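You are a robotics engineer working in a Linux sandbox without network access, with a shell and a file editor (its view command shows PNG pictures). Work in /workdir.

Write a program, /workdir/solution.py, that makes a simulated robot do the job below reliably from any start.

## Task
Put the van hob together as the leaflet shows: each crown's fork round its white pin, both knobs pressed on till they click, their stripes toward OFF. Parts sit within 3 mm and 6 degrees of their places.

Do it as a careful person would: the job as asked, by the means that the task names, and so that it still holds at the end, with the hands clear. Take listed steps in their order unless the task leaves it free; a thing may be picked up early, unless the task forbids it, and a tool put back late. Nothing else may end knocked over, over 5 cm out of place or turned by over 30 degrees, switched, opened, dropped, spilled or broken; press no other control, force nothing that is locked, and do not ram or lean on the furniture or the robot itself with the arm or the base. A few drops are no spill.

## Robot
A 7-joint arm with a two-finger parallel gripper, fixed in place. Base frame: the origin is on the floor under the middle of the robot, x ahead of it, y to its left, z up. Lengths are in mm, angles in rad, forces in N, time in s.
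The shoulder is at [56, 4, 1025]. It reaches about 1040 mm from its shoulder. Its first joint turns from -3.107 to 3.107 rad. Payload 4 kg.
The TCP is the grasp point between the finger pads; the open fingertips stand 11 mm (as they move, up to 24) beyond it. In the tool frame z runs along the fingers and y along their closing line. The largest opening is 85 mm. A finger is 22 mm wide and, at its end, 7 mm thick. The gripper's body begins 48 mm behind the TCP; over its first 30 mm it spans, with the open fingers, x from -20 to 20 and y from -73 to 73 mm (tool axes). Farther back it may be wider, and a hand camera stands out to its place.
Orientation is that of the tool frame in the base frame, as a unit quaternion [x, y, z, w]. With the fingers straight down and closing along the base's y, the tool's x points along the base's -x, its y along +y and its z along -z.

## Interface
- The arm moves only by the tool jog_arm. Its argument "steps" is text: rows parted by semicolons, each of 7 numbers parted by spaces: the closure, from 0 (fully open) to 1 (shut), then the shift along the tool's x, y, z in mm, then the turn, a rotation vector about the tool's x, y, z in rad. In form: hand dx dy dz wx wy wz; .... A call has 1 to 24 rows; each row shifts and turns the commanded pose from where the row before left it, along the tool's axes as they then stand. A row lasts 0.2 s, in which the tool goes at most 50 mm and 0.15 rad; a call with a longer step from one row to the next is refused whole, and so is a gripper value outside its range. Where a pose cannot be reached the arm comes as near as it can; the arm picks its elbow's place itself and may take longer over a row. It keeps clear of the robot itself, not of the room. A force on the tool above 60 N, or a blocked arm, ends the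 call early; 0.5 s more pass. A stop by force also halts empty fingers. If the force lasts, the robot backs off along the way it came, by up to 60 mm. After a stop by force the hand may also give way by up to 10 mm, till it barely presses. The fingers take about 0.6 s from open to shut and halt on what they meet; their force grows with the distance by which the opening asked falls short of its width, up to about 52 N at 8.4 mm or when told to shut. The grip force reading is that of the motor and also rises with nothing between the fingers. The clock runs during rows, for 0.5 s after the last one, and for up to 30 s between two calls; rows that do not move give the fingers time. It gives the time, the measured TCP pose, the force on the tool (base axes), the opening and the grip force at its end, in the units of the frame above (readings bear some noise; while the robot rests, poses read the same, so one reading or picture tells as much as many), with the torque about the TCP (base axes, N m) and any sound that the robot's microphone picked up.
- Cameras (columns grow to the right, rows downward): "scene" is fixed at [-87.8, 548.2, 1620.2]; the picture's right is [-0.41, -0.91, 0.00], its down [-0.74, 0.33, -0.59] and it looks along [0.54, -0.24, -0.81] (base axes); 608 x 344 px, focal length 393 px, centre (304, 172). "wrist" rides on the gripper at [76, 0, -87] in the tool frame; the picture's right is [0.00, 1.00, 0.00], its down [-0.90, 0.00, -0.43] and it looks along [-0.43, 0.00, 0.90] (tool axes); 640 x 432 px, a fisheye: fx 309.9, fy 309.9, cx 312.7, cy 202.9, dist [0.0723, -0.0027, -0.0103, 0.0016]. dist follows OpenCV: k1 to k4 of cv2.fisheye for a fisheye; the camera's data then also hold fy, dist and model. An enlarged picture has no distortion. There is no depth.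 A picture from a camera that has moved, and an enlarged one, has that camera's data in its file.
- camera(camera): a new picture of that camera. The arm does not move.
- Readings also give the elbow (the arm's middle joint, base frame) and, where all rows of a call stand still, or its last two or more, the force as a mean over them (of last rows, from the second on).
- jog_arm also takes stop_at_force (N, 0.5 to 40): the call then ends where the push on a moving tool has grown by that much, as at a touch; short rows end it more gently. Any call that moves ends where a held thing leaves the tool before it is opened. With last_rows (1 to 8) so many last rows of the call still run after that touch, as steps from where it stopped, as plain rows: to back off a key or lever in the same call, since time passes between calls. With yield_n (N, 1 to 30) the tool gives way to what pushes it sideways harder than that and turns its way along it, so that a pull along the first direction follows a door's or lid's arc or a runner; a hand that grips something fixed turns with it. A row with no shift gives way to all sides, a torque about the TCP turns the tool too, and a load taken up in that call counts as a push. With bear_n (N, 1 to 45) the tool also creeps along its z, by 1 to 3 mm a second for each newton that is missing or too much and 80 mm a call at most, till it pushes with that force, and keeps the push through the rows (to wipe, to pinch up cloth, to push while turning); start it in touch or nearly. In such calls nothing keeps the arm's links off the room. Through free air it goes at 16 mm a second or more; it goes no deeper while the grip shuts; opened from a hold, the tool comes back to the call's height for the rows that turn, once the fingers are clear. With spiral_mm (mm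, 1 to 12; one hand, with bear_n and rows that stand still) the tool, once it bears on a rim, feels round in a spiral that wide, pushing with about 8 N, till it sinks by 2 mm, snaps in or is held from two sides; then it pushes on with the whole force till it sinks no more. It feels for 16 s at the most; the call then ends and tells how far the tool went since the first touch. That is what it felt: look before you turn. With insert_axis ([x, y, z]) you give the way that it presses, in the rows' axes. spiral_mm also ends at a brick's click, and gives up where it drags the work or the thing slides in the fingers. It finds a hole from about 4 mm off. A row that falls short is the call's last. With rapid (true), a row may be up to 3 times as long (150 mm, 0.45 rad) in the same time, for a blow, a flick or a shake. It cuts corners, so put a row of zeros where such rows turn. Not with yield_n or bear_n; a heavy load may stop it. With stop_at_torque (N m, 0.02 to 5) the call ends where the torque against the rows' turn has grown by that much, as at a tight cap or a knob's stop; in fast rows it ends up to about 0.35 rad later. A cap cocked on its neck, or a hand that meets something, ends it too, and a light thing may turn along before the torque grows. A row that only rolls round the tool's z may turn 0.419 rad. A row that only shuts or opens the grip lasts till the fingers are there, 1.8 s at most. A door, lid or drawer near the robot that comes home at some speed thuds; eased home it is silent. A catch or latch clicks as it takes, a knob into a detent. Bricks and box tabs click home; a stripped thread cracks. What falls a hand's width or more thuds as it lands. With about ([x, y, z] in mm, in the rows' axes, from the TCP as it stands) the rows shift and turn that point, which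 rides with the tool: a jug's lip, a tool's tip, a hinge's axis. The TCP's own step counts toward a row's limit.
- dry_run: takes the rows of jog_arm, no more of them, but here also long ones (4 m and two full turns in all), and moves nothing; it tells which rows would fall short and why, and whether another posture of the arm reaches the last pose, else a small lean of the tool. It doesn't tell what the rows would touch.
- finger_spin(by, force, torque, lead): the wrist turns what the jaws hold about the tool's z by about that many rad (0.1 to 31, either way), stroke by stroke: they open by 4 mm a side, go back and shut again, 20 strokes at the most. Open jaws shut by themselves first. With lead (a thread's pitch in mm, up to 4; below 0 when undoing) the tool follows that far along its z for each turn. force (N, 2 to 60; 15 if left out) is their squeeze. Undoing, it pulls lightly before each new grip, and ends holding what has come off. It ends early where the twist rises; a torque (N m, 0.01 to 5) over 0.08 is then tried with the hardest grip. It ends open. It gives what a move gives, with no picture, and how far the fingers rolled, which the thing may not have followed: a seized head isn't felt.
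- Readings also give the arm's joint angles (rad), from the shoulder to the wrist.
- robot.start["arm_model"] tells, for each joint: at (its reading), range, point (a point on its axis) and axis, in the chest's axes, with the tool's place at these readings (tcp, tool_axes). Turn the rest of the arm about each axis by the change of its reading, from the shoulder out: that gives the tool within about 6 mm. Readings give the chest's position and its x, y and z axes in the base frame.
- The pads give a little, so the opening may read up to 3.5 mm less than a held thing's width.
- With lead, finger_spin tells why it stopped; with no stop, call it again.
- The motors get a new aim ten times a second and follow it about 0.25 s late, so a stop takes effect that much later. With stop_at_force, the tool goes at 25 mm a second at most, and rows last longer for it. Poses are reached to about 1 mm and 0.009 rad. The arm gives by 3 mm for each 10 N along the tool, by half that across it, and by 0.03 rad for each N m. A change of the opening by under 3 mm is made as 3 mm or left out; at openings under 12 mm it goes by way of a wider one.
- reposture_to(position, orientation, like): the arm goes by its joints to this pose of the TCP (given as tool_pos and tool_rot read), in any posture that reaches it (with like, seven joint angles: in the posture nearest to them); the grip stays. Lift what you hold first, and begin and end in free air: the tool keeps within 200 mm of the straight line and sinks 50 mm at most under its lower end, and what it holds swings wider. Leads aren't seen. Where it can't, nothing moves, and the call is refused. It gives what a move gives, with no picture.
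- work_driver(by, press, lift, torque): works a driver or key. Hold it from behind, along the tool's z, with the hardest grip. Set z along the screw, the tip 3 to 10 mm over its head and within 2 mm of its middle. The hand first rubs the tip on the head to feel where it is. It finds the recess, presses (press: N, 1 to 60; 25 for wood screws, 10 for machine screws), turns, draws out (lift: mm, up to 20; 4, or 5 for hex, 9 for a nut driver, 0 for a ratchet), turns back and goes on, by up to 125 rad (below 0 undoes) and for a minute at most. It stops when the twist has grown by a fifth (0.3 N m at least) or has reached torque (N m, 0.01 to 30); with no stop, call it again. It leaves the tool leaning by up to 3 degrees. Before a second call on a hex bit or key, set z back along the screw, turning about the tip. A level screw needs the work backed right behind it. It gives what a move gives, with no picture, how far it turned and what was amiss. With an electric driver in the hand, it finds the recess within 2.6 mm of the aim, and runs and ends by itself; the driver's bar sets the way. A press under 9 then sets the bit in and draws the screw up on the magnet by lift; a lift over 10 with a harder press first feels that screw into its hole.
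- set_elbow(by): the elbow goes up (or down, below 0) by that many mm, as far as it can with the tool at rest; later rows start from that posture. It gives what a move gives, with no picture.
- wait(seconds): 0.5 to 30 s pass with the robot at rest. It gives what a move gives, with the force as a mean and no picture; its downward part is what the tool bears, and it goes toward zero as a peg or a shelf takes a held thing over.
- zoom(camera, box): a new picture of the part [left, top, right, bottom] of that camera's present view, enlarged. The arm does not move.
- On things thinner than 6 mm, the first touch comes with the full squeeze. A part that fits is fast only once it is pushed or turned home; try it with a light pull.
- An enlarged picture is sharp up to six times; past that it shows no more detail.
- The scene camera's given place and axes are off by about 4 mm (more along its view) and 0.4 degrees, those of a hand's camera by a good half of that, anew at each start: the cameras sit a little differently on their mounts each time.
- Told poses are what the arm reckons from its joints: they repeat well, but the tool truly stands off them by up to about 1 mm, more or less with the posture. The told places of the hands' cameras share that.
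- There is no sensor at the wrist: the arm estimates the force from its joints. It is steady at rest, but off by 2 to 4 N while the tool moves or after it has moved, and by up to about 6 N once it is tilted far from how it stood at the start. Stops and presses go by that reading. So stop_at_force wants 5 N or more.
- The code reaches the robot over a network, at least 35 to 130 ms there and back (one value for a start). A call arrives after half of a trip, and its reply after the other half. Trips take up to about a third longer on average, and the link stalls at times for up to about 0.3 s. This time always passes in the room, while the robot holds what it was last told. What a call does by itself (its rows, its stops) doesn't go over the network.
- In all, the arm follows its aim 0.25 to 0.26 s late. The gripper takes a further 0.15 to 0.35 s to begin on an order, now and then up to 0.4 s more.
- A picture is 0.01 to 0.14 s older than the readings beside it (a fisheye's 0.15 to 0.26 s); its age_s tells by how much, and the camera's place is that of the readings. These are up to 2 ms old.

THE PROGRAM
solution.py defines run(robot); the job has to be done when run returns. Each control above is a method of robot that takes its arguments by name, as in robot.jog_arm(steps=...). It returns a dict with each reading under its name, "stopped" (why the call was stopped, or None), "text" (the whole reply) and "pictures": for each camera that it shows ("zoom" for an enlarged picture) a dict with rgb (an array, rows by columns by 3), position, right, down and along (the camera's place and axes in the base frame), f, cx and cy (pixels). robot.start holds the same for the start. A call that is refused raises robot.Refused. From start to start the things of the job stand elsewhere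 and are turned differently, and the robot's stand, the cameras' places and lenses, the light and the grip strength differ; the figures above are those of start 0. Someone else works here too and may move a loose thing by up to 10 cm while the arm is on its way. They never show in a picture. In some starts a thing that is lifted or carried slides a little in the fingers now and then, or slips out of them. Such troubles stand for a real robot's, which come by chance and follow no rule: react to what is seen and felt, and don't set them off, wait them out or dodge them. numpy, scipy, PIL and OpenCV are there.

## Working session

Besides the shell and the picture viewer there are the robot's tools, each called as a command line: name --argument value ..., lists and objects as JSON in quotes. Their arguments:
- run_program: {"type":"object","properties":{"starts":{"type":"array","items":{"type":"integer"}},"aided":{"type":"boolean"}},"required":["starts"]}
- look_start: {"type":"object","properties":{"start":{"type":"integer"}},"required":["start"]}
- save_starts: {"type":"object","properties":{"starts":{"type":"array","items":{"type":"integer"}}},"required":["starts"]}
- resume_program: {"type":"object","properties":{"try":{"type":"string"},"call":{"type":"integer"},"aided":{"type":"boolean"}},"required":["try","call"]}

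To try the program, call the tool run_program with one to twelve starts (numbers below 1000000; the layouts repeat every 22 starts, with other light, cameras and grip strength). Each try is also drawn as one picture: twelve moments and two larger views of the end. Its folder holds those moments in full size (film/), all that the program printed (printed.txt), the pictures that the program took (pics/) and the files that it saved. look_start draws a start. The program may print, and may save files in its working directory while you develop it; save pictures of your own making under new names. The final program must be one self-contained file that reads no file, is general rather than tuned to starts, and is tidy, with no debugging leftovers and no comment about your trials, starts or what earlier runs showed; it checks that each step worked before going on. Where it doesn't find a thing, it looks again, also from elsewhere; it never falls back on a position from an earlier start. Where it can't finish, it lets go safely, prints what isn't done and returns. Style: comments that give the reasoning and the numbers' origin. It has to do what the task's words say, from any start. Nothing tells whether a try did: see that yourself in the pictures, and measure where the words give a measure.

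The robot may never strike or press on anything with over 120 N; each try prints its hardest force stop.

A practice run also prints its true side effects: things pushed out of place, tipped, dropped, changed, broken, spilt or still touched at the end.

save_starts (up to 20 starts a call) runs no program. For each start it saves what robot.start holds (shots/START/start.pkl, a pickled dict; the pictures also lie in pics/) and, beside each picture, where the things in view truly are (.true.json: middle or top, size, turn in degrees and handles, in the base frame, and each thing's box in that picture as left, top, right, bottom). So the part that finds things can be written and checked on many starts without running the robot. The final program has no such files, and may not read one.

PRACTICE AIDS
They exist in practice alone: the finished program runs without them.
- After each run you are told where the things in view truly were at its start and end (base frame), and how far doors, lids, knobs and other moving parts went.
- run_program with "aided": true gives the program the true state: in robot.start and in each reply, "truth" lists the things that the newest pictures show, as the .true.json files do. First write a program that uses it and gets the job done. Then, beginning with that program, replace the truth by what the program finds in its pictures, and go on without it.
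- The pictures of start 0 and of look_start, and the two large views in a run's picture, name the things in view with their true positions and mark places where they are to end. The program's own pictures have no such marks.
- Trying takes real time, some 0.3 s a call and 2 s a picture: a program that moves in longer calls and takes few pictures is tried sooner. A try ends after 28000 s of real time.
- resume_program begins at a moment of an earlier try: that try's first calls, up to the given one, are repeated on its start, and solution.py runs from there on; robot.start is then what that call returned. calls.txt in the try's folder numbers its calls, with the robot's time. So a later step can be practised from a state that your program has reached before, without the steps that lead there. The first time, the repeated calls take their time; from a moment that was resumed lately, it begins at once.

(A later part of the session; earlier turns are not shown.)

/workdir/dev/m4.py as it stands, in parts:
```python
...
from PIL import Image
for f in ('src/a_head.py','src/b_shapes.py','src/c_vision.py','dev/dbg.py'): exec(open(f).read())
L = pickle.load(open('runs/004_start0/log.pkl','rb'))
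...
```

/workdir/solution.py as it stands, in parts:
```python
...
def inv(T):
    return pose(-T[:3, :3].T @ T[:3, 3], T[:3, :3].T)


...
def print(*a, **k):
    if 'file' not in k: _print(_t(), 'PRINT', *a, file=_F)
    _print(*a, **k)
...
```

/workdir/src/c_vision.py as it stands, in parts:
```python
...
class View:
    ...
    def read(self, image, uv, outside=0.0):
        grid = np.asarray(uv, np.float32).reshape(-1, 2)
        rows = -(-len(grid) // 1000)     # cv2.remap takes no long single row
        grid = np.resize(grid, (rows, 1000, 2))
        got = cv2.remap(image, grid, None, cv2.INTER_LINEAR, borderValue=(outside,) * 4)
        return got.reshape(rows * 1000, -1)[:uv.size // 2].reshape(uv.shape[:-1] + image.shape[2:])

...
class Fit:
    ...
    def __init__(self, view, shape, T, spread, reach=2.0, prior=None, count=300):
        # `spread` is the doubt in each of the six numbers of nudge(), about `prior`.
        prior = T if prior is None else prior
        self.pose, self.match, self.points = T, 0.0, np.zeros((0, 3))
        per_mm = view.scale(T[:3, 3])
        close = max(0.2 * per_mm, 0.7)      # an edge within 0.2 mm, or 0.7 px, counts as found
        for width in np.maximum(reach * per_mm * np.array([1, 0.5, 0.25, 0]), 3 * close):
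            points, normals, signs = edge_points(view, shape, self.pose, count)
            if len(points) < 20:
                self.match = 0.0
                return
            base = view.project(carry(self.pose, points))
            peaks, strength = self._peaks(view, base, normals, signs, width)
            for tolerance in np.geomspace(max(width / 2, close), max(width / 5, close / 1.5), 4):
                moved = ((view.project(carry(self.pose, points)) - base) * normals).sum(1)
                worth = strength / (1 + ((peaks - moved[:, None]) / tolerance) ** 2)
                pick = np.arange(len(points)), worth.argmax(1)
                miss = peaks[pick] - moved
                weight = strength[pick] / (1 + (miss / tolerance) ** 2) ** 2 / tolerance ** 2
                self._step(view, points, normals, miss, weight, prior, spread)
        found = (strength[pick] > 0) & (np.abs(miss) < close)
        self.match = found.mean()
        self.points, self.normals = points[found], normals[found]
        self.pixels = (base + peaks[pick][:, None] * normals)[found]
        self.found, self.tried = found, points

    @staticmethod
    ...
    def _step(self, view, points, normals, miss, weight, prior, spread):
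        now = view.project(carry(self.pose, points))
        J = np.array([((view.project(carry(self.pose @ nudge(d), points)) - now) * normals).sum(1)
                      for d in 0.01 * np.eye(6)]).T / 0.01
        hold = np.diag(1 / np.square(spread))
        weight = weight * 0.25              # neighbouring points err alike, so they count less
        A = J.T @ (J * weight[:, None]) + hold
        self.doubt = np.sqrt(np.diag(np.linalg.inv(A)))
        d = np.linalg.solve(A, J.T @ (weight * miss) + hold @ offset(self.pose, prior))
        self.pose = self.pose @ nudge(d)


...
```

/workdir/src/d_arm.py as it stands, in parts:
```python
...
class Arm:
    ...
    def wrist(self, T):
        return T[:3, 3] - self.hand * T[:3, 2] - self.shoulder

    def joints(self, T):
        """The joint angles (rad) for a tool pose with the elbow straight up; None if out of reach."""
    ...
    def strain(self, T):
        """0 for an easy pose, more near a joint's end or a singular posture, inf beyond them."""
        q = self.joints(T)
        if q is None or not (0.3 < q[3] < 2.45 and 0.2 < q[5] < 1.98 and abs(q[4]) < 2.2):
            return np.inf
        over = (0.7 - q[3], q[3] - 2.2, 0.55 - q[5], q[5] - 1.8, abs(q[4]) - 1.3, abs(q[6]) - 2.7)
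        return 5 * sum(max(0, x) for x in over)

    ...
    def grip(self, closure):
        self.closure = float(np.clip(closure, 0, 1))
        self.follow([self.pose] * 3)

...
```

```bash
cd /workdir && cat src/e_eye.py src/f_find.py src/g_bench.py
```

```text
class Eye:
    """The wrist camera. Whatever the fingers cover is marked as hidden in its pictures."""

    def __init__(self, arm):
        self.arm, self.mount = arm, np.eye(4)
        self.lens = View(arm.robot.start['pictures']['wrist'], self.mount)
        self.on_tool = inv(arm.pose) @ self.lens.told

    def _view(self, picture):
        view = View(picture, self.mount)
        view.hide([carry(self.arm.pose, s) for s in hand_solids(self.arm.gap)])
        return view

    def wide(self):
        self.arm.rest()
        return self._view(self.arm.robot.camera(camera='wrist')['pictures']['wrist'])

    def zoom(self, point, radius):
        """An enlarged picture of what lies within `radius` of a point."""
        self.arm.rest()
        camera = self.arm.pose @ self.on_tool @ self.mount
        size = np.array(self.lens.hidden.shape[::-1])
        half = min(self.lens.f * np.arctan(radius / np.linalg.norm(point - camera[:3, 3])), size[1] / 2)
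        middle = np.clip(self.lens.project(point, camera), half, size - half)
        box = [int(round(x)) for x in (*(middle - half), *(middle + half))]
        return self._view(self.arm.robot.zoom(camera='wrist', box=box)['pictures']['zoom'])

    def aim(self, point, distance, heading, tilt):
        """The tool pose that shows the point 10 degrees above the picture's middle, clear of the fingers."""
        T = hand_pose((0, 0, 0), heading, tilt)
        return pose(point - carry(T @ self.on_tool @ turn('x', 10), (0, 0, distance))) @ T

    def calibrate(self, looks, hob):
        """Solves for the camera's true seat on its mount and for the hob's pose together, from
        (view, fit) pairs of the hob. Gives that pose."""
        def misses(d):
            out = [d[:3] / 3.0, d[3:6] / 0.4, d[9:11] / 0.15]   # the mount's stated error; a level hob
            for view, fit in looks:
                uv = view.project(carry(hob @ nudge(d[6:]), fit.points), view.told @ nudge(d[:6]))
                miss = ((uv - fit.pixels) * fit.normals).sum(1) / view.scale(hob[:3, 3])
                out.append(miss / 0.1 / np.sqrt(len(miss)))     # each view is good to about 0.1 mm
            return np.concatenate(out)
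        d = least_squares(misses, np.zeros(12)).x
        self.mount = nudge(d[:6])
        return hob @ nudge(d[6:])


# -------------------------------------------------------------------------------------- finding

def peaks(score, spacing, count, floor):
    """Rows and columns of the highest local maxima."""
    rows, cols = np.nonzero((score == maximum_filter(score, spacing)) & (score > floor))
    order = np.argsort(-score[rows, cols])[:count]
    return rows[order], cols[order]


def dark_spots(view):
    """Pixels of small round dark spots, where the brightness curves upward in every direction."""
    depth = 0
    for size in (2.0, 3.0, 4.5):
        soft = cv2.GaussianBlur(view.rgb.mean(-1), (0, 0), size)
        xx, xy, yy = (cv2.Sobel(soft, -1, *order) / 4 for order in ((2, 0), (1, 1), (0, 2)))
        depth = np.maximum(depth, size ** 2 * ((xx + yy) / 2 - np.hypot((xx - yy) / 2, xy)))
    rows, cols = peaks(depth * (view.hidden == 0), 7, 120, 2.0)
    return np.c_[cols, rows]


def find_hob(view):
    """The hob's pose from the pattern of its grommets, or None. On a level plane 1 mm under the
    camera the pattern only appears scaled and turned, and its scale tells the height."""
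    eye = view.camera[:3, 3]
    spots = (view.on_plane(dark_spots(view), eye[2] - 1) - eye)[:, :2] @ (1, 1j)
    if len(spots) < len(GROMMETS):
        return None
    pattern = GROMMETS[:, :2] @ (1, 1j)
    first, second = (spots[k] for k in np.triu_indices(len(spots), 1))
    middle = np.tile((first + second) / 2, 2)
    # Any two spots may be the ends of one of the pattern's two long diagonals.
    factor = np.concatenate([(first - second) / (2 * corner) for corner in pattern[:2]])
    drop = 1 / np.abs(factor)
    where = middle[:, None] + factor[:, None] * pattern
    miss = cKDTree(np.c_[spots.real, spots.imag]).query(np.stack([where.real, where.imag], -1))[0]
    miss = np.minimum(miss * drop[:, None], 8).mean(1) + 8 * ((drop < 120) | (drop > 700))
    for k in np.argsort(miss)[:5]:
        place = eye + drop[k] * np.array([middle[k].real, middle[k].imag, -1])
        # The grommets look the same from the back; the brass washers mark the front.
        ways = [flat(*place, np.degrees(np.angle(factor[k])) + half) for half in (0, 180)]
        brass = [brassiness(view, T) for T in ways]
        if miss[k] < 2.5 and max(brass) > 25 + min(brass):
            return ways[np.argmax(brass)]
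    return None


def brassiness(view, hob):
    """How much redder than blue the less yellow of the two washers is than the steel round it."""
    def tint(r, x, y):
        uv = view.project(carry(hob, circle(r, 0, x, y)))
        return np.mean(view.read(view.rgb, uv) @ (1, 0, -1))
    return min(tint(5, x, y) - tint(20, x, y) for x, y, _ in SPINDLES)


def ring_sightings(view, kind, floor, span):
    """(score, place) where a part of this kind seems to stand on the plane `floor` (a pose), within
    span = (x, y) of its origin. The picture is laid onto the level of the part's round edges, and
    the score tells how well its edges there run along such rings."""
    pitch = 2.0
    xs, ys = np.meshgrid(*(np.arange(-s, s, pitch) for s in span))
    uv = view.project(carry(floor, np.dstack([xs, ys, np.full(xs.shape, kind.rings[0][1])])))
    plan = np.log(view.read(view.slopes(1.0)[2], uv) + 20)
    slope = (cv2.Sobel(plan, -1, 1, 0) + 1j * cv2.Sobel(plan, -1, 0, 1)) / 8
    # A single ring is a black disc, brighter outside. For the others an edge may go either way,
    # which doubling its angle takes care of. Slopes under 0.04 are the wood's grain.
    order = len(kind.rings)
    edges = (slope * (np.abs(slope) if order == 1 else slope)).mean(-1)
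    edges /= maximum_filter(np.square(np.abs(slope)).mean(-1), 5) + 0.04 ** 2
    edges *= cv2.erode(view.clear(uv).astype(np.uint8), np.ones((3, 3)))
    steps = pitch * np.arange(-(kind.radius // 2) - 3, kind.radius // 2 + 4)
    z = steps + 1j * steps[:, None]
    weight = sum(np.exp(-0.5 * ((np.abs(z) - r) / 1.2) ** 2) / r for r, _ in kind.rings)
    rings = weight / weight.sum() * np.exp(1j * order * np.angle(z))
    score = cv2.filter2D(edges.real, -1, rings.real) + cv2.filter2D(edges.imag, -1, rings.imag)
    score *= 1.4 if kind is SUPPORT else 1.0    # its own bars and legs break up its thin hoop
    return [(score[r, c], carry(floor, (xs[r, c], ys[r, c], 0))) for r, c in zip(*peaks(score, 15, 5, 0.3))]


def turned(view, kind, fit, spread, known):
    """The fit with its turn settled, and the score of that turn. If the turn is `known` already,
    the picture has to speak clearly for another one."""
    if not kind.period or fit.match == 0:
        return fit, 1.0
    score, T = best_turn(view, kind.shape, fit.pose, *((35, 0.004) if known else (kind.period // 2, 0)))
    return Fit(view, kind.shape, T, (*spread[:5], 0.3), reach=0.6), score


def fallen_sightings(view, kind, floor, middle):
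    """Where, within 150 mm of a point, a part of this kind may lie whichever way up; the likeliest
    place first. `floor` drops points onto what is under them. Much slower than ring_sightings."""
    steps, tiles = np.arange(-28, 29, 4), np.arange(-120, 121, 60)
    grid = np.array(list(itertools.product(steps, steps, [0])))
    attitudes, found = kind.attitudes((0, *kind.leans), 45), []
    for tile in itertools.product(tiles, tiles, [0]):
        centre = floor(middle + tile)
        shifts = np.array([pose(d) for d in floor(centre + grid) - centre])
        score, T = max((best_shift(view, kind.shape, kind.resting(A, centre), shifts, 4) for A in attitudes),
                       key=lambda s: s[0])
        found.append((score, floor(kind.middle(T))))
    places = []
    for score, place in sorted(found, key=lambda s: -s[0]):
        if score > 0.25 and all(np.linalg.norm(place - p) > 12 for p in places):
            places.append(place)
    return places


def mirrored(view, kind, T):
    """The other pose in which a round top face looks the same: it leans the opposite way to the camera."""
    top = pose((0, 0, kind.height))
    sight = carry(inv(T @ top), view.camera[:3, 3])
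    return T @ top @ nudge(np.r_[0, 0, 0, 180 * sight / np.linalg.norm(sight)]) @ turn('z', 180) @ inv(top)


def rest_fit(view, kind, place, floor):
    """The pose of a part of this kind that lies within 12 mm of a place, or None if there is none."""
    def hover(T):
        points = carry(T, kind.points)      # a part can reach in under the hob's plate and its round corners
        return (points - floor(points, -15))[:, 2].min()

    def worth(fit):
        # A part may lie on top of something, but not in the floor; the floor's height is good to 2 mm.
        return fit.match - max(0.05 * (-2 - hover(fit.pose)), 0.004 * hover(fit.pose), 0)

    spread = kind.spread(3, 1.5, 0.3)
    guesses = [flat(*place, a) for a in range(0, kind.period or 1, 30)]
    upright, score = turned(view, kind, locate(view, kind.shape, guesses, 12, spread), spread, False)
    best = worth(upright) * (score > 0.3)
    if best < 0.9:
        # It may have tipped over, lean on something or lie on top of it.
        spread, fits = kind.spread(6, 8, 12), []
        for lean, up in [(lean, 0) for lean in {15, 30, *kind.leans}] + [(0, 12), (180, 12), (0, 24)]:
            guesses = [kind.resting(A, place) for A in kind.attitudes([lean], 15)]
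            guesses = [lifted(T, up - hover(T)) for T in guesses]
            fits.append(locate(view, kind.shape, guesses, 12, spread, refine=5, worth=worth))
        fit = max(fits, key=worth)
        middle = pose((0, 0, kind.height / 2))
        wobbles = [middle @ turn(axis, a) @ inv(middle) for axis in 'xyz' for a in (-7, 7)]
        for _ in range(4):
            guesses = [*fit.pose @ wobbles, lifted(fit.pose, -hover(fit.pose)), mirrored(view, kind, fit.pose)]
            fit = max(fit, locate(view, kind.shape, guesses, 8, spread, refine=8, worth=worth), key=worth)
        again, score = turned(view, kind, fit, spread, False)
        if lean_of(fit.pose) < 60 or worth(again) > worth(fit):
            fit = again
        # So free a fit has to be clearly the better one. An overturned part may not show its turn.
        if worth(fit) > max(best + 0.1, 0.55) and (score > 0.3 or lean_of(fit.pose) > 60):
            # A picture tells a small part's distance poorly, so one that seems to touch the floor does.
            sight, gap = kind.middle(fit.pose) - view.camera[:3, 3], hover(fit.pose)
            return pose(-sight / sight[2] * gap * (gap < 100 / kind.radius)) @ fit.pose
    return upright.pose if best > 0.5 else None


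class Bench:
    """What is known of the table: its top, the hob, the parts lying about and those already in place."""

    # A grid of 5 mm on the table, in the hob's frame.
    PLAN = np.dstack(np.meshgrid(np.arange(-700, 700, 5), np.arange(-450, 400, 5), -HOB_HEIGHT))

    def __init__(self, hob):
        self.hob = hob
        self.sightings = []     # (score, kind, place) on the table
        self.placed = []        # (kind, seat) in the hob's frame
        self.warmth = np.zeros(self.PLAN.shape[:2])
        self.wood = np.zeros(self.PLAN.shape[:2])

    @property
    def table(self):
        return self.hob[2, 3] - HOB_HEIGHT

    @property
    def highest(self):
        """The top of the tallest thing on the table; the white pins stand 20 mm over the hob."""
        return self.hob[2, 3] + max([20] + [seat[2, 3] + kind.height for kind, seat in self.placed])

    def floor(self, points, margin=0):
        """These points dropped onto the hob's plate, taken `margin` wider, or onto the table."""
        p, low, high = carry(inv(self.hob), points), HOB_BOX.min(0), HOB_BOX.max(0)
        over = ((p > low - margin) & (p < high + margin))[..., :2].all(-1, keepdims=True)
        return np.concatenate([points[..., :2], self.hob[2, 3] + np.where(over, high[2], low[2])], -1)

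    def from_under_plate(self, points):
        """The least level shift that leaves none of these points under the hob's plate, which overhangs."""
        shifts = np.vstack([circle(r, 0, n=12) for r in range(0, 31, 5)])
        return next((d for d in shifts if (points - self.floor(points + d, 1))[:, 2].min() > -5), np.zeros(3))

    def map_wood(self, view):
        """Adds to the map of the bare table top. The wood is redder than it is blue by 0.12 more
        than floor, steel and paper are, whatever the camera's colour cast."""
        uv = view.project(carry(self.hob, self.PLAN))
        red, _, blue = np.moveaxis(view.read(view.slopes(1.0)[2], uv), -1, 0)
        self.warmth = np.maximum(self.warmth, (red - blue) / (red + blue + 20) * view.clear(uv))
        around = (np.abs(self.PLAN[..., :2] + (0, 75)) < (300, 150)).all(-1)    # the hob covers half of this
        wood = self.warmth > np.percentile(self.warmth[around], 80) - 0.09
        wood = distance_transform_edt(distance_transform_edt(~wood) < 8) >= 8   # gaps the size of parts close
        self.wood = 5 * (distance_transform_edt(wood) - distance_transform_edt(~wood))

    def inland(self, points):
        """How far these points lie inside the bare table top; below 0 outside it."""
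        cells = (carry(inv(self.hob), points) - self.PLAN[0, 0]) / 5
        return map_coordinates(self.wood, np.atleast_2d(cells).T[[1, 0]], order=1, mode='nearest')

    def plausible(self, place):
        """Whether there is table or hob at this place for a part to lie on."""
        return self.inland(place)[0] > -25 or self.floor(place, 25)[2] > self.table + 20

    def scan(self, view, middle, span):
        """Notes what this picture shows on the table within `span` of a point."""
        self.map_wood(view)
        hidden = view.hidden.copy()
        view.hide([carry(self.hob, HOB_BOX)], 0)
        floor = flat(*middle[:2], self.table, yaw_of(self.hob))
        self.sightings += [(score, kind, place) for kind in KINDS
                           for score, place in ring_sightings(view, kind, floor, (span, span)) if self.plausible(place)]
        view.hidden = hidden

    def forget(self, middle, radius, view=None):
        """Drops the sightings round a point; with a view, only those that it shows whole."""
        def gone(kind, place):
            return np.linalg.norm((place - middle)[:2]) < radius and (
                view is None or view.clear(view.project(place + circle(kind.radius, 10))).mean() > 0.8)
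        self.sightings = [s for s in self.sightings if not gone(*s[1:])]

    def things(self, least=0.0):
        """The sightings that score more than `least` and that no better one overlaps."""
        kept = []
        for score, kind, place in sorted(self.sightings, key=lambda s: -s[0]):
            if score > least and all(np.linalg.norm(place - p) > 0.75 * (kind.radius + k.radius) for _, k, p in kept):
                kept.append((score, kind, place))
        return kept

    def likeliest(self, kind, ruled_out, near=None):
        """Where to look for a part of this kind, or None. A sighting that nothing contests comes
        first; of two good ones, that which is nearer to `near`."""
        for sightings in self.things(), self.sightings:
            own = [(score - (0 if near is None else min(np.linalg.norm(place - near) / 1000, 0.2)), place)
                   for score, k, place in sightings
                   if k is kind and all(np.linalg.norm(place - p) > 15 for p in ruled_out)]
            if own:
                return max(own, key=lambda s: s[0])[1]
        return None

    def taken(self, kind, place):
        """Whether a look-alike of this kind, already in its seat, stands at that place."""
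        return any(k.shape.sign == kind.shape.sign and abs(k.radius - kind.radius) < 12
                   and np.linalg.norm((carry(self.hob, seat[:3, 3]) - place)[:2]) < 15 for k, seat in self.placed)

    def obstacles(self, kind=None, part=None):
        """Upright cylinders (x, y, radius, top) in the hob's frame, but for the part at the pose
        `part` and what that stands in."""
        loose = [(k, carry(inv(self.hob), p)) for _, k, p in self.things(0.42)]
        seated = [(k, seat[:3, 3]) for k, seat in self.placed]
        found = np.array(FIXTURES + [(*p[:2], k.radius, p[2] + k.height) for k, p in seated + loose])
        if kind is None:
            return found
        own = [9] * len(FIXTURES) + [20] * len(seated) + [0.6 * (kind.radius + k.radius) for k, _ in loose]
        return found[np.linalg.norm(found[:, :2] - carry(inv(self.hob), kind.middle(part))[:2], axis=1) > own]

    def room(self, points, obstacles):
        """The least distance from these points to an obstacle, the hob or the leaflet."""
        p = carry(inv(self.hob), points)
        x, y, z = p.T[:, :, None]
        to_parts = np.maximum(np.hypot(x - obstacles[:, 0], y - obstacles[:, 1]) - obstacles[:, 2],
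                              z - obstacles[:, 3])
        to_hob = np.maximum(HOB_BOX.min(0) - p, p - HOB_BOX.max(0)).max(1)
        # Beside the leaflet the wood shows, or the table ends.
        to_leaflet = np.max([self.before_leaflet(p), p[:, 2] + HOB_HEIGHT - 280, self.inland(points), p[:, 0] - 360], 0)
        return min(to_parts.min(), to_hob.min(), to_leaflet.min())

    @staticmethod
    def before_leaflet(p):
        """How far points in the hob's frame surely lie in front of the leaflet. That is 265 mm tall,
        leans back, and may stand with its foot against the back of the hob."""
        return 90 + 0.45 * (p[:, 2] + HOB_HEIGHT) - p[:, 1]

    def over_other_work(self, points):
        """How far these points stay above the things of other jobs. Those stand from some 490 mm
        beside the hob on, the low ones nearest, and are taken as a slope that starts before them."""
        x, _, z = carry(inv(self.hob), points).T
        return (z + HOB_HEIGHT - 0.8 * (np.abs(x) - 460)).min()

    def headroom(self, points, obstacles, margin):
        """How far these points can sink before one is level with something within `margin` of it."""
        x, y, z = carry(inv(self.hob), points).T[:, :, None]
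        near = np.hypot(x - obstacles[:, 0], y - obstacles[:, 1]) < obstacles[:, 2] + margin
        return min(np.where(near, z - obstacles[:, 3], np.inf).min(), self.over_other_work(points),
                   (points - self.floor(points, margin))[:, 2].min())

    def free_spots(self, kind, part):
        """Up to four roomy places to set a part down, beside or before the hob and not far from it."""
        plan, room = self.PLAN, np.minimum(self.wood, 90)
        for x, y, radius, _ in self.obstacles(kind, part):
            room = np.minimum(room, np.hypot(plan[..., 0] - x, plan[..., 1] - y) - radius)
        room[(np.abs(plan[..., 0]) > 330) | (plan[..., 1] > 0)] = 0
        spots = carry(self.hob, plan)
        worth = (room + 50 - np.linalg.norm(spots - part[:3, 3], axis=-1) / 20) * (room > kind.radius + 15)
        return list(spots[peaks(worth, 25, 4, 0)])

    def route(self, straight, points):
        """The way to carry a part, in place of a straight row of tool poses: 12 mm over whatever is
        under it, in front of the leaflet, and bowed round things rather than over them. From so low a
        part that slips cannot turn over or bounce off the table. `points` outline hand and part."""
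        def forward(T):
            p = carry(inv(self.hob) @ T, points)
            p[:, 2] -= p[:, 2].min() + HOB_HEIGHT
            return pose(self.hob[:3, 1] * min(self.before_leaflet(p).min() - 10, 0)) @ T

        def bridge(A, B):
            return list(np.linspace(A, B, int(np.linalg.norm(B - A) / 8) + 2))

        start, goal, obstacles, routes = straight[0], straight[-1], self.obstacles(), []
        sideways = np.outer(np.sin(np.linspace(0, np.pi, len(straight))), np.cross((0, 0, 1), (goal - start)[:3, 3]))
        for bow in 0, 0.1, -0.1, 0.2, -0.2:
            route = [forward(pose(bow * shift) @ T) for shift, T in zip(sideways, straight)]
            route = np.array(bridge(start, route[0])[:-1] + route[1:-1] + bridge(route[-1], goal)[1:])
            least = np.array([T[2, 3] + 12 - self.headroom(carry(T, points), obstacles, 10) for T in route])
            least[[0, -1]] = np.maximum(least[[0, -1]], (start[2, 3], goal[2, 3]))
            rows = np.arange(len(route))
            route[:, 2, 3] = (least - 12 * np.abs(rows - rows[:, None])).max(1)     # it climbs in good time
            over = route[:, :3, 3]
            fall = (over - self.floor(over))[:, 2] + [0 if self.plausible(p) else 700 for p in over]
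            routes.append((fall.mean() + 20 * abs(bow), list(route)))
        return min(routes, key=lambda r: r[0])[1]


# ------------------------------------------------------------------------------------- planning

@functools.lru_cache
def hand_points(*gaps):
    """Points all over the gripper at these openings, the camera's housing and the wrist (tool frame)."""
    solids = [s for gap in gaps for s in hand_solids(gap)]
    solids += [block((30, 105), (-45, 45), (-135, -70)), block((-48, 48), (-48, 48), (-300, -140))]
    return np.unique(np.vstack([(s[:, None] + s).reshape(-1, 3) / 2 for s in solids]).round(1), axis=0)


def easiest(arm, bench, grip, in_part, parts, obstacles, shunned=()):
    """The cost and the pose of that one of the part's poses at which the tool, standing at `in_part`,
    has it easiest. Tool poses near those in `shunned`, which were tried in vain, cost extra."""
    options = [(np.inf, None)]
    for part in parts:
        tool = part @ in_part
        points = carry(tool, hand_points(round(grip.width), round(grip.opening)))
        cost = arm.strain(tool) if points[:, 2].min() > bench.table + 0.5 else np.inf
        if cost < np.inf:
            room = bench.room(points, obstacles)
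            cost += np.inf if room < 1 else max(0, 10 - room) / 3 + max(0, -3 * bench.over_other_work(points))
            cost += 2 * sum(np.linalg.norm(offset(S, tool)) < 20 for S in shunned) ** 3
            options.append((cost + abs(wrap(yaw_of(tool) - arm.bearing(tool[:3, 3]))) / 300, part))
    return min(options, key=lambda o: o[0])


def way_to_seat(arm, bench, kind, part, seat, shunned):
    """The easiest grip that serves at the part's pose and at its seat, with these two poses, each
    turned to the likeness that suits the grip best. None if there is no such grip."""
    by_part, by_seat = bench.obstacles(kind, part), bench.obstacles(kind, seat)
    least, way = 16, None       # as much as a grip costs that has failed twice
    for grip in kind.grips if lean_of(part) < 45 or kind is SUPPORT else ():
        if grip.cost < least:
            here, start = easiest(arm, bench, grip, grip.take, part @ kind.turns, by_part, shunned)
            there, end = easiest(arm, bench, grip, grip.hold, seat @ kind.turns, by_seat)
            if grip.cost + here + there < least:
                least, way = grip.cost + here + there, (grip, start, end)
    return way


def way_to_table(arm, bench, kind, part, shunned):
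    """Likewise, to stand the part upright on a free spot. The hand can swing through only some 115
    degrees over a table, so an overturned part is left on its edge, leaning the right way: its
    weight brings it down from up to 80 degrees. From a tight spot it is first taken out as it lies."""
    obstacles, spots = bench.obstacles(kind, part), bench.free_spots(kind, part)
    takes = [(grip, *easiest(arm, bench, grip, grip.take, part @ kind.turns, obstacles, shunned))
             for grip in kind.rim_grips()]
    options = [(30 + grip.cost + easiest(arm, bench, grip, grip.take, [part], obstacles, shunned)[0],
                grip, part, kind.resting(pose(axes=part[:3, :3]), np.zeros(3))) for grip in kind.crude_grips(part)]
    for (grip, here, start), lean in itertools.product([t for t in takes if t[1] < np.inf], range(-70, 71, 10)):
        end = kind.resting(nudge(np.r_[0, 0, 0, lean * grip.hold[:3, 1]]), np.zeros(3))
        if (end @ grip.hold)[2, 2] < 0:
            # The part's height counts too, so that it is not propped up on its fork.
            options.append((grip.cost + here + abs(lean) / 10 + kind.middle(end)[2] / 3, grip, start, end))
    least, way = np.inf, None
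    for cost, grip, start, end in sorted(options, key=lambda o: o[0]):
        if cost < least:
            ends = [flat(*spot, side) @ end for spot in spots for side in range(0, 360, 30)]
            there, end = easiest(arm, bench, grip, grip.hold, ends, obstacles, shunned)
            if cost + there < least:
                least, way = cost + there, (grip, start, end)
    if way is None:
        raise Trouble('no grip reaches the %s' % kind.name)
    return way
```

```bash
cd /workdir && cat src/h_job.py
```

```text
# ------------------------------------------------------------------------------------------ job

class Job:
    def __init__(self, robot):
        self.arm = Arm(robot)
        self.eye = Eye(self.arm)
        self.bench = None
        self.last = None        # where the part that is being fitted was last known to be
        self.held = None        # its pose in the tool's frame, while it is in the fingers
        self.origin = None      # the pose that it was taken from
        self.width = 0.0        # the opening that was read when it was gripped

    # Moving

    def travel(self, goal):
        """Up, across and down, with the empty fingers, 25 mm long, 20 mm over everything."""
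        arm, level = self.arm, self.bench.highest + 45
        for T in lifted(arm.pose, max(0, level - arm.pose[2, 3])), lifted(goal, max(0, level - goal[2, 3])), goal:
            if np.linalg.norm(offset(arm.pose, T)) > 3:
                arm.move(T)

    def convey(self, kind, goal):
        """Carries the held part there, low and gently."""
        arm = self.arm
        points = np.vstack([hand_points(round(arm.gap)), carry(self.held, kind.points)])
        route = [arm.within_reach(T) for T in self.bench.route([arm.pose] + arm.path(goal, 8), points)]
        stopped = arm.line(route[0], step=10) or arm.follow(route[1:], stop_at_force=15)
        if stopped:
            raise Trouble('the arm stopped: ' + stopped)
        arm.move(goal)

    def look_at(self, point, distance, aside=0, tilt=20):
        """Takes the camera to about that distance from a point, as the arm can best manage it.
        Tells whether it got there."""
        arm, bench = self.arm, self.bench
        points, obstacles = hand_points(85), bench.obstacles()
        options = [(arm.strain(T) + abs(swing) / 40 + abs(lean - tilt) / 20, T)
                   for swing in range(-60, 61, 15) for lean in range(-10, 61, 5)
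                   for T in [self.eye.aim(point, distance, yaw_of(bench.hob) + 90 + aside + swing, lean)]]
        goal = next((T for cost, T in sorted(options, key=lambda o: o[0])
                     if cost < np.inf and bench.room(carry(T, points), obstacles) > 25), None)
        for _ in range(0 if goal is None else 2):
            try:
                self.travel(goal)
                return True
            except Trouble:
                arm.unwind(arm.bearing(point))
        return False

    # Finding

    def learn_hob(self):
        """Finds the hob and measures it from four sides, which also shows how the camera really sits."""
        arm, eye = self.arm, self.eye
        scene = arm.robot.start['pictures']['scene']    # too coarse to measure on, but aimed at the work
        ahead = arm.bearing(np.add(scene['position'], np.multiply(scene['along'], 1000)))
        for aside in (0, 30, -30, 15, -15, 45, -45, 60, -60, 90, -90):
            arm.unwind(ahead + aside)
            hob = find_hob(eye.wide())
            if hob is None:
                continue
            self.bench, looks = Bench(hob), []
            for x, distance, side, tilt in (0, 330, 0, 20), (-90, 180, 70, 0), (0, 280, 0, 40), (90, 180, -70, 0):
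                point = carry(hob, (x, 0, 0))
                if self.look_at(point, distance, side, tilt):
                    view = eye.zoom(point, 95 if x else 175)
                    fit = locate(view, HOB, [hob], 12, (5, 5, 8, 0.5, 0.5, 1))
                    looks += [(view, fit)] if fit.match > 0.6 else []
            if len(looks) >= 3:
                self.bench.hob = eye.calibrate(looks, hob)
                return
        raise Trouble('the hob is nowhere to be seen')

    def survey(self, rows):
        """Looks over the table round the hob from a row of places, or from several."""
        bench = self.bench
        bench.sightings = []
        for (y, distance), x in itertools.product(rows, (345, 115, -115, -345)):
            point = carry(bench.hob, (x, y, -HOB_HEIGHT))
            if self.look_at(point, distance, tilt=30):
                bench.scan(self.eye.wide(), point, 270)

    def refresh(self, place):
        """Looks afresh at the table round a place, for things may have been moved. Gives the view."""
        view = self.eye.wide()
        self.bench.forget(place, 160, view)
        self.bench.scan(view, place, 220)
        return view

    def confirm(self, kind, place):
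        """The pose of a loose part of this kind at that place, from close by, or None."""
        view = self.eye.zoom(place + (0, 0, kind.height / 2), kind.radius + 25)
        part = rest_fit(view, kind, place, self.bench.floor)
        return None if part is None or self.bench.taken(kind, kind.middle(part)) else part

    def follow_up(self, kind):
        """Goes after the likeliest sightings of a kind."""
        bench, ruled_out = self.bench, []
        for _ in range(4):
            place = bench.likeliest(kind, ruled_out)
            if place is None:
                break
            if not self.look_at(place, 250 + kind.radius):
                ruled_out.append(place)
                continue
            self.refresh(place)
            now = bench.likeliest(kind, ruled_out, place)
            if now is not None and np.linalg.norm(now - place) < 40:
                part = self.confirm(kind, now)
                if part is not None:
                    return part
                ruled_out.append(now)
        return None

    def comb(self, kind, middle, aside):
        """Searches round a point for a part that may have fallen, on the table or on the hob."""
        bench = self.bench
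        middle = bench.floor(middle)
        others = [p for _, k, p in bench.things(0.42) if np.linalg.norm(p - middle) > k.radius]
        if not self.look_at(middle, 300 + kind.radius, aside):
            return None
        places = [p for p in fallen_sightings(self.refresh(middle), kind, bench.floor, middle)
                  if bench.plausible(p) and not bench.taken(kind, p)]
        # What was lying there before is tried last.
        for place in sorted(places[:8], key=lambda p: any(np.linalg.norm(p - q) < 20 for q in others)):
            part = self.confirm(kind, place) if self.look_at(place, 220 + kind.radius, aside) else None
            if part is not None:
                return part
        return None

    def searches(self, kind, aside):
        """What ever wider searches for a part come up with."""
        if self.last is not None:
            yield self.comb(kind, self.last, aside)
        yield self.follow_up(kind)
        for rows in [(-60, 430)], [(-200, 360), (60, 360)]:
            self.survey(rows)
            yield self.follow_up(kind)
        for y, x in itertools.product((-170, 20), (0, -200, 200, -400, 400)):
            yield self.comb(kind, carry(self.bench.hob, (x, y, 0)), aside)

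    def find(self, kind, aside):
        for part in self.searches(kind, aside):
            if part is not None:
                self.last = kind.middle(part)
                return part
        raise Trouble('no %s is to be seen' % kind.name)

    def close_up(self, kind, T):
        return self.eye.zoom(kind.middle(T), kind.radius + 15)

    # Taking

    def take(self, kind, part, grip):
        """Grips the part and lifts it off."""
        arm = self.arm
        # The pads come down in their own plane: along the part's axis, unless it has fallen over.
        up, closing = part[:3, 2] if lean_of(part) < 45 else np.array(UP), (part @ grip.hold)[:3, 1]
        up = up - up @ closing * closing
        self.travel(pose(45 * up) @ part @ grip.take)
        arm.open_to(grip.opening)
        lean = 0.3 if lean_of(part) < 1.5 else 1.5
        fit = Fit(self.close_up(kind, part), kind.shape, part, (3, 3, 1.5, lean, lean, 0.3), reach=3)
        if fit.match < 0.45:
            raise Trouble('the %s is not where it was' % kind.name)
        part = fit.pose
        arm.line(pose(25 * up) @ part @ grip.take, step=20, stop_at_force=8)
        arm.rest()
        arm.line(part @ grip.take, step=5, stop_at_force=8)
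        arm.rest()
        if np.linalg.norm(offset(part @ grip.take, arm.pose)[:3]) > 3:
            raise Trouble('the fingers met something on the way down to the %s' % kind.name)
        # 6 mm short of the width gives 25 to 35 N. Fingers told to shut would go on closing behind
        # a round part that slips, and shoot it away like a pip.
        arm.open_to(grip.width - 6 if grip.width > 20 else 0)
        arm.rest()
        if abs(arm.gap - grip.width) > 3.5:
            raise Trouble('the fingers closed to %.1f mm, which is not the %s' % (arm.gap, kind.name))
        self.held, self.origin, self.width = inv(grip.hold), part, arm.gap
        self.bench.forget(kind.middle(part), kind.radius)
        arm.move(pose(14 * up + self.bench.from_under_plate(carry(part, kind.points) + 14 * up)) @ arm.pose)
        self.see_held(kind)

    @property
    def holding(self):
        return self.held is not None and abs(self.arm.gap - self.width) < 2.5

    def see_held(self, kind):
        """Measures how the part lies in the fingers; it may have slid in them."""
        arm = self.arm
        view = self.close_up(kind, arm.pose @ self.held)
        if not self.holding:
            raise Trouble('the %s has left the fingers' % kind.name)
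        spread = kind.spread(3, 3, 3)
        fit = Fit(view, kind.shape, arm.pose @ self.held, spread, reach=3)
        if fit.match < 0.75:
            swings = [arm.pose @ turn('y', a) @ self.held for a in range(-30, 31, 5)]
            slid = locate(view, kind.shape, swings, 12, spread, arm.pose[:3, [0, 2]].T)
            fit = slid if slid.match > fit.match + 0.05 else fit
        fit = turned(view, kind, fit, spread, known=True)[0]
        if fit.match < 0.4:
            raise Trouble('it cannot be seen how the %s lies in the fingers' % kind.name)
        self.held = inv(arm.pose) @ fit.pose
        return fit

    # Placing

    def see_seat(self, kind, seat):
        """The seat's pose as the camera sees it from here, so that its errors are the same for the
        part and the seat."""
        hob = self.bench.hob
        view = self.eye.zoom(carry(hob, (seat[0, 3], 0, 0)), 100)
        view.hide(kind.shape.at(self.arm.pose @ self.held))
        for k, T in self.bench.placed:
            view.hide(k.shape.at(hob @ T))
        # With no grommet in sight, the fit stays as the hob was measured at first.
        return Fit(view, HOB, hob, (1.5, 1.5, 1, 0.2, 0.2, 0.3), reach=3).pose @ seat

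    def lower(self, kind, seat):
        """Lowers the held part by feel. Gives how far above its seat it came to rest."""
        arm = self.arm
        goal = seat @ inv(self.held)
        arm.line(lifted(goal, kind.entry + 4), step=5, stop_at_force=8)
        # The seat's chamfer may stop a first, light try; the arm yields sideways to a second.
        for force in 8, 12:
            arm.rest()
            arm.line(lifted(goal, -4), step=1.5, stop_at_force=force)
            arm.rest()
            height = arm.pose[2, 3] - goal[2, 3]
            if height < 1.5:
                break
        return height

    def press(self, clicks, idle):
        """Pushes the knob on, some 6 N harder each time, until it is heard to click."""
        arm = self.arm
        for _ in range(14):
            if arm.clicks > clicks or arm.push - idle > 50:
                break
            arm.line(lifted(arm.pose, -2), step=1)
        arm.line(lifted(arm.pose, max(0.3 * (arm.push - idle - 5), 0)), step=3)    # the arm gives 0.3 mm/N
        return arm.clicks > clicks

    def let_go(self):
        if self.held is not None:
            self.last = (self.arm.pose @ self.held)[:3, 3]
        self.arm.open_to(max(self.arm.gap + 12, 20))
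        self.held = None
        self.arm.line(lifted(self.arm.pose, 50), step=25)

    def put(self, kind, seat):
        """Brings the held part into its seat, given in the hob's frame, and lets go."""
        arm = self.arm
        self.convey(kind, lifted(self.bench.hob @ seat @ inv(self.held), 28))
        for _ in range(3):
            self.see_held(kind)
            seen = self.see_seat(kind, seat)
            clicks, idle = arm.clicks, arm.push
            height = self.lower(kind, seen)
            if height < 2.5 and (kind is not KNOB or self.press(clicks, idle)):
                return self.let_go()
            arm.line(lifted(seen @ inv(self.held), 28), step=10)
        raise Trouble('the %s does not go into its seat' % kind.name)

    def set_down(self, kind, part):
        """Lowers the held part till it touches at that pose, and lets go."""
        self.convey(kind, lifted(part @ inv(self.held), 14))
        self.arm.line(lifted(self.arm.pose, -19), step=3, stop_at_force=6)
        self.let_go()

    def sits(self, kind, seat):
        """Whether the part is seen in its seat."""
        view, spread = self.close_up(kind, seat), kind.spread(3, 3, 3)
        fit = turned(view, kind, Fit(view, kind.shape, seat, spread, reach=3), spread, known=True)[0]
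        return fit.match > 0.4 and kind.agrees(fit.pose, seat)

    def back_off(self, kind):
        """Frees the hand after trouble. A part that is still held goes back where it came from."""
        for _ in range(2):
            if self.holding:
                try:
                    self.arm.line(lifted(self.arm.pose, 15), step=10)
                    return self.set_down(kind, self.origin)
                except Trouble as trouble:
                    print('Putting the %s back: %s.' % (kind.name, trouble))
        if self.holding:
            self.arm.line(lifted(self.arm.pose, -150), stop_at_force=6)
        self.let_go()

    def advance(self, kind, part, seat, shunned):
        """Gets a part into its seat or, where no grip serves for that, upright onto free table.
        Tells whether it is seated."""
        arm, bench = self.arm, self.bench
        direct = way_to_seat(arm, bench, kind, part, seat, shunned)
        grip, start, end = direct or way_to_table(arm, bench, kind, part, shunned)
        shunned.append(start @ grip.take)
        self.take(kind, start, grip)
        if direct is None:
            self.set_down(kind, end)
            return False
        self.put(kind, inv(bench.hob) @ end)
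        if not self.sits(kind, end):
            raise Trouble('the %s is not seen to sit right' % kind.name)
        return True

    def fit_part(self, kind, seat):
        """One step of the leaflet, tried afresh after any trouble."""
        arm, hob = self.arm, self.bench.hob
        self.last, shunned, clicks = None, [], arm.clicks
        for attempt in range(10):
            arm.unwind(arm.bearing(hob[:3, 3]))
            arm.open_to(85)
            part = self.find(kind, (0, 0, 40, -40)[attempt % 4])
            if kind.agrees(part, hob @ seat) and (kind is not KNOB or arm.clicks > clicks):
                return
            try:
                if self.advance(kind, part, hob @ seat, shunned):
                    return
            except Trouble as trouble:
                print('Trying again: %s.' % trouble)
                self.back_off(kind)
        raise Trouble('the %s could not be fitted' % kind.name)

    # Finishing

    def inspect(self):
        """The names of the parts that are no longer seen in their seats. A lid vouches for the crown
        that it covers."""
        arm, amiss = self.arm, []
        arm.unwind(arm.bearing(self.bench.hob[:3, 3]))
        for name, kind, seat in STEPS[2:]:
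            seat = self.bench.hob @ seat
            if not any(self.look_at(kind.middle(seat), 200 + kind.radius, aside) and self.sits(kind, seat)
                       for aside in (0, 40)):
                amiss.append(name)
        return amiss

    def retire(self):
        """Takes the hand well clear of everything."""
        try:
            self.arm.unwind(self.arm.bearing(self.arm.pose[:3, 3]))
        except Trouble as trouble:
            print('The arm stays where it is: %s.' % trouble)


def run(robot):
    job = Job(robot)
    left = [name for name, _, _ in STEPS]
    try:
        job.learn_hob()
        for name, kind, seat in STEPS:
            job.fit_part(kind, seat)
            job.bench.placed.append((kind, seat))
            left.remove(name)
        left = job.inspect()
    except Trouble as trouble:
        print('Stopped: %s.' % trouble)
    job.retire()
    print('Not done: %s.' % ', '.join(left) if left else 'The hob is together.')
```

```bash
cd /workdir && python - <<'E'
import re
def sub(f,a,b):
    s=open(f).read(); assert s.count(a)==1,(f,a,s.count(a)); open(f,'w').write(s.replace(a,b))
sub('src/d_arm.py','''        """0 for an easy pose, more near a joint's end or a singular posture, inf beyond them."""
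        q = self.joints(T)
''','''        """0 for an easy pose, more near a joint's end or a singular posture, inf beyond them.
        A low wrist within 280 mm of the robot's column comes too near its body."""
        q, w = self.joints(T), self.wrist(T)
''')
sub('src/d_arm.py','''abs(q[4]) - 1.3, abs(q[6]) - 2.7)
''','''abs(q[4]) - 1.3, abs(q[6]) - 2.7,
                min(280 - np.hypot(w[0], w[1]), -80 - w[2]) / 30)
''')
sub('src/h_job.py','''        shunned.append(start @ grip.take)
''','''        shunned += [start @ grip.take, end @ grip.hold]
''')
sub('src/c_vision.py','''        self.found, self.tried = found, points
''','')
sub('src/c_vision.py','''        self.doubt = np.sqrt(np.diag(np.linalg.inv(A)))
''','')
E
cat src/*.py > solution.py; awk 'length>120{print FILENAME": "FNR": "length}' solution.py; python -m pyflakes solution.py; python -m pycodestyle --max-line-length=120 solution.py; grep -n "doubt\|\.found\|\.tried" solution.py dev/*.py | head -20; cat dev/build.sh 2>/dev/null || cat build.sh; ls dev
```

```text
solution.py:469:        # `spread` is the doubt in each of the six numbers of nudge(), about `prior`.
dev/dbg.py:9:            uv = view.project(carry(it.pose, it.tried)); ok = it.found
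dev/exp1.py:45:        print('pre', F.match, offset(P, F.pose), F.doubt); P = F.pose
dev/exp1.py:49:        print('gripped', F.match, offset(P, F.pose), F.doubt, 'vs nominal', offset(a.pose @ inv(G), F.pose)); held = inv(a.pose) @ F.pose
dev/exp1.py:52:        print('lifted', F.match, offset(P, F.pose), F.doubt); held = inv(a.pose) @ F.pose
dev/exp1.py:56:        print('hover', F.match, offset(P, F.pose), F.doubt); held = inv(a.pose) @ F.pose
dev/exp1.py:58:        print('hob', F.match, len(F.points), offset(H, F.pose), F.doubt); S = F.pose @ seat
dev/exp1.py:65:        print('seated', F.match, offset(S, F.pose), F.doubt)
dev/exp1.py:69:        print('after', F.match, offset(S, F.pose), F.doubt, [t for t in d.truth])
#!/bin/sh
cd /workdir; cat src/*.py dev/shim.py > solution.py; python3 -m py_compile solution.py
base0.py
build.sh
collect.py
dbg.py
env.py
exp1.py
exp2.py
kin.py
m1.py
m2.py
m3.py
m4.py
m5.py
mbuild.sh
mess.py
mont.py
rbuild.sh
resume.py
shim.py
show.py
t1.py
t10.py
t11.py
t12.py
t13.py
t14.py
t15.py
t16.py
t17.py
t18.py
t19.py
t2.py
t20.py
t21.py
t22.py
t23.py
t24.py
t25.py
t26.py
t3.py
t4.py
t5.py
t6.py
t7.py
t8.py
t9.py
v1.py
x1.py
x2.py
python3.13: No module named pyflakes
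python3.13: No module named pycodestyle
```

```bash
cd /workdir && python - <<'E'
import ast,re,collections
src=open('solution.py').read(); t=ast.parse(src)
words=collections.Counter()
for n in ast.walk(t):
    if isinstance(n,ast.Name) and isinstance(n.ctx,ast.Load): words[n.id]+=1
    if isinstance(n,ast.Attribute) and isinstance(n.ctx,ast.Load): words[n.attr]+=1
for n in ast.walk(t):
    if isinstance(n,(ast.FunctionDef,ast.ClassDef)) and not words[n.name] and not n.name.startswith('__'): print('unused def',n.name)
    if isinstance(n,(ast.Import,ast.ImportFrom)):
        for a in n.names:
            if not words[(a.asname or a.name)]: print('unused import',a.name)
    if isinstance(n,ast.Attribute) and isinstance(n.ctx,ast.Store) and not words[n.attr]: print('unused attr',n.attr)
    if isinstance(n,ast.FunctionDef):
        loads={m.id for m in ast.walk(n) if isinstance(m,ast.Name) and isinstance(m.ctx,ast.Load)}
        for m in ast.walk(n):
            if isinstance(m,ast.Name) and isinstance(m.ctx,ast.Store) and m.id not in loads and m.id!='_': print('unused var',n.name,m.id)
        for a in n.args.args:
            if a.arg not in loads and a.arg!='self': print('unused arg',n.name,a.arg)
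for n in t.body:
    if isinstance(n,ast.Assign):
        for m in ast.walk(n):
            if isinstance(m,ast.Name) and isinstance(m.ctx,ast.Store) and not words[m.id]: print('unused global',m.id)
print(re.findall(r'\n{4,}',src), [ (i+1,l) for i,l in enumerate(src.split('\n')) if l!=l.rstrip()])
print([l for l in src.split('\n') if re.search(r'trial|start \d|earlier|debug|truth|open\(',l)])
E
grep -n -B3 "^# -----" solution.py | head -60; mkdir -p bak/src_024 && cp src/*.py bak/src_024/
```

```text
unused def run
unused global _
[] []
[]
21-    """A step did not work; the text says what was seen or felt."""
22-
23-
24:# ---------------------------------------------------------------------------------------- poses
--
79-    return flat(*place, heading) @ turn('x', 180) @ turn('y', tilt)
80-
81-
82:# --------------------------------------------------------------------------------------- shapes
--
312-         ('left knob', KNOB, flat(-40, -101, 1.7, 90)),
313-         ('right knob', KNOB, flat(40, -101, 1.7, 90))]
314-
315:# --------------------------------------------------------------------------------------- vision
--
524-    return max((Fit(view, shape, T, spread, reach=1.5 * pitch) for _, T in ranked[:refine]), key=worth)
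525-
526-
527:# ------------------------------------------------------------------------------------------ arm
--
714-        return hob @ nudge(d[6:])
715-
716-
717:# -------------------------------------------------------------------------------------- finding
--
1037-        return min(routes, key=lambda r: r[0])[1]
1038-
1039-
1040:# ------------------------------------------------------------------------------------- planning
--
1103-    return way
1104-
1105-
1106:# ------------------------------------------------------------------------------------------ job
```

```bash
cd /workdir && sed -i '1i\\' src/c_vision.py && cat src/*.py > solution.py && sed -n 310,320p solution.py && python -m py_compile solution.py && cp src/*.py bak/src_024/
```

```text
         ('left pan support', SUPPORT, flat(-90, 0, -8.8, 45)),
         ('right pan support', SUPPORT, flat(90, 0, -8.8, 45)),
         ('left knob', KNOB, flat(-40, -101, 1.7, 90)),
         ('right knob', KNOB, flat(40, -101, 1.7, 90))]


# --------------------------------------------------------------------------------------- vision

class View:
    """One picture with its camera. `mount` corrects the camera's told pose, in its own axes."""
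```

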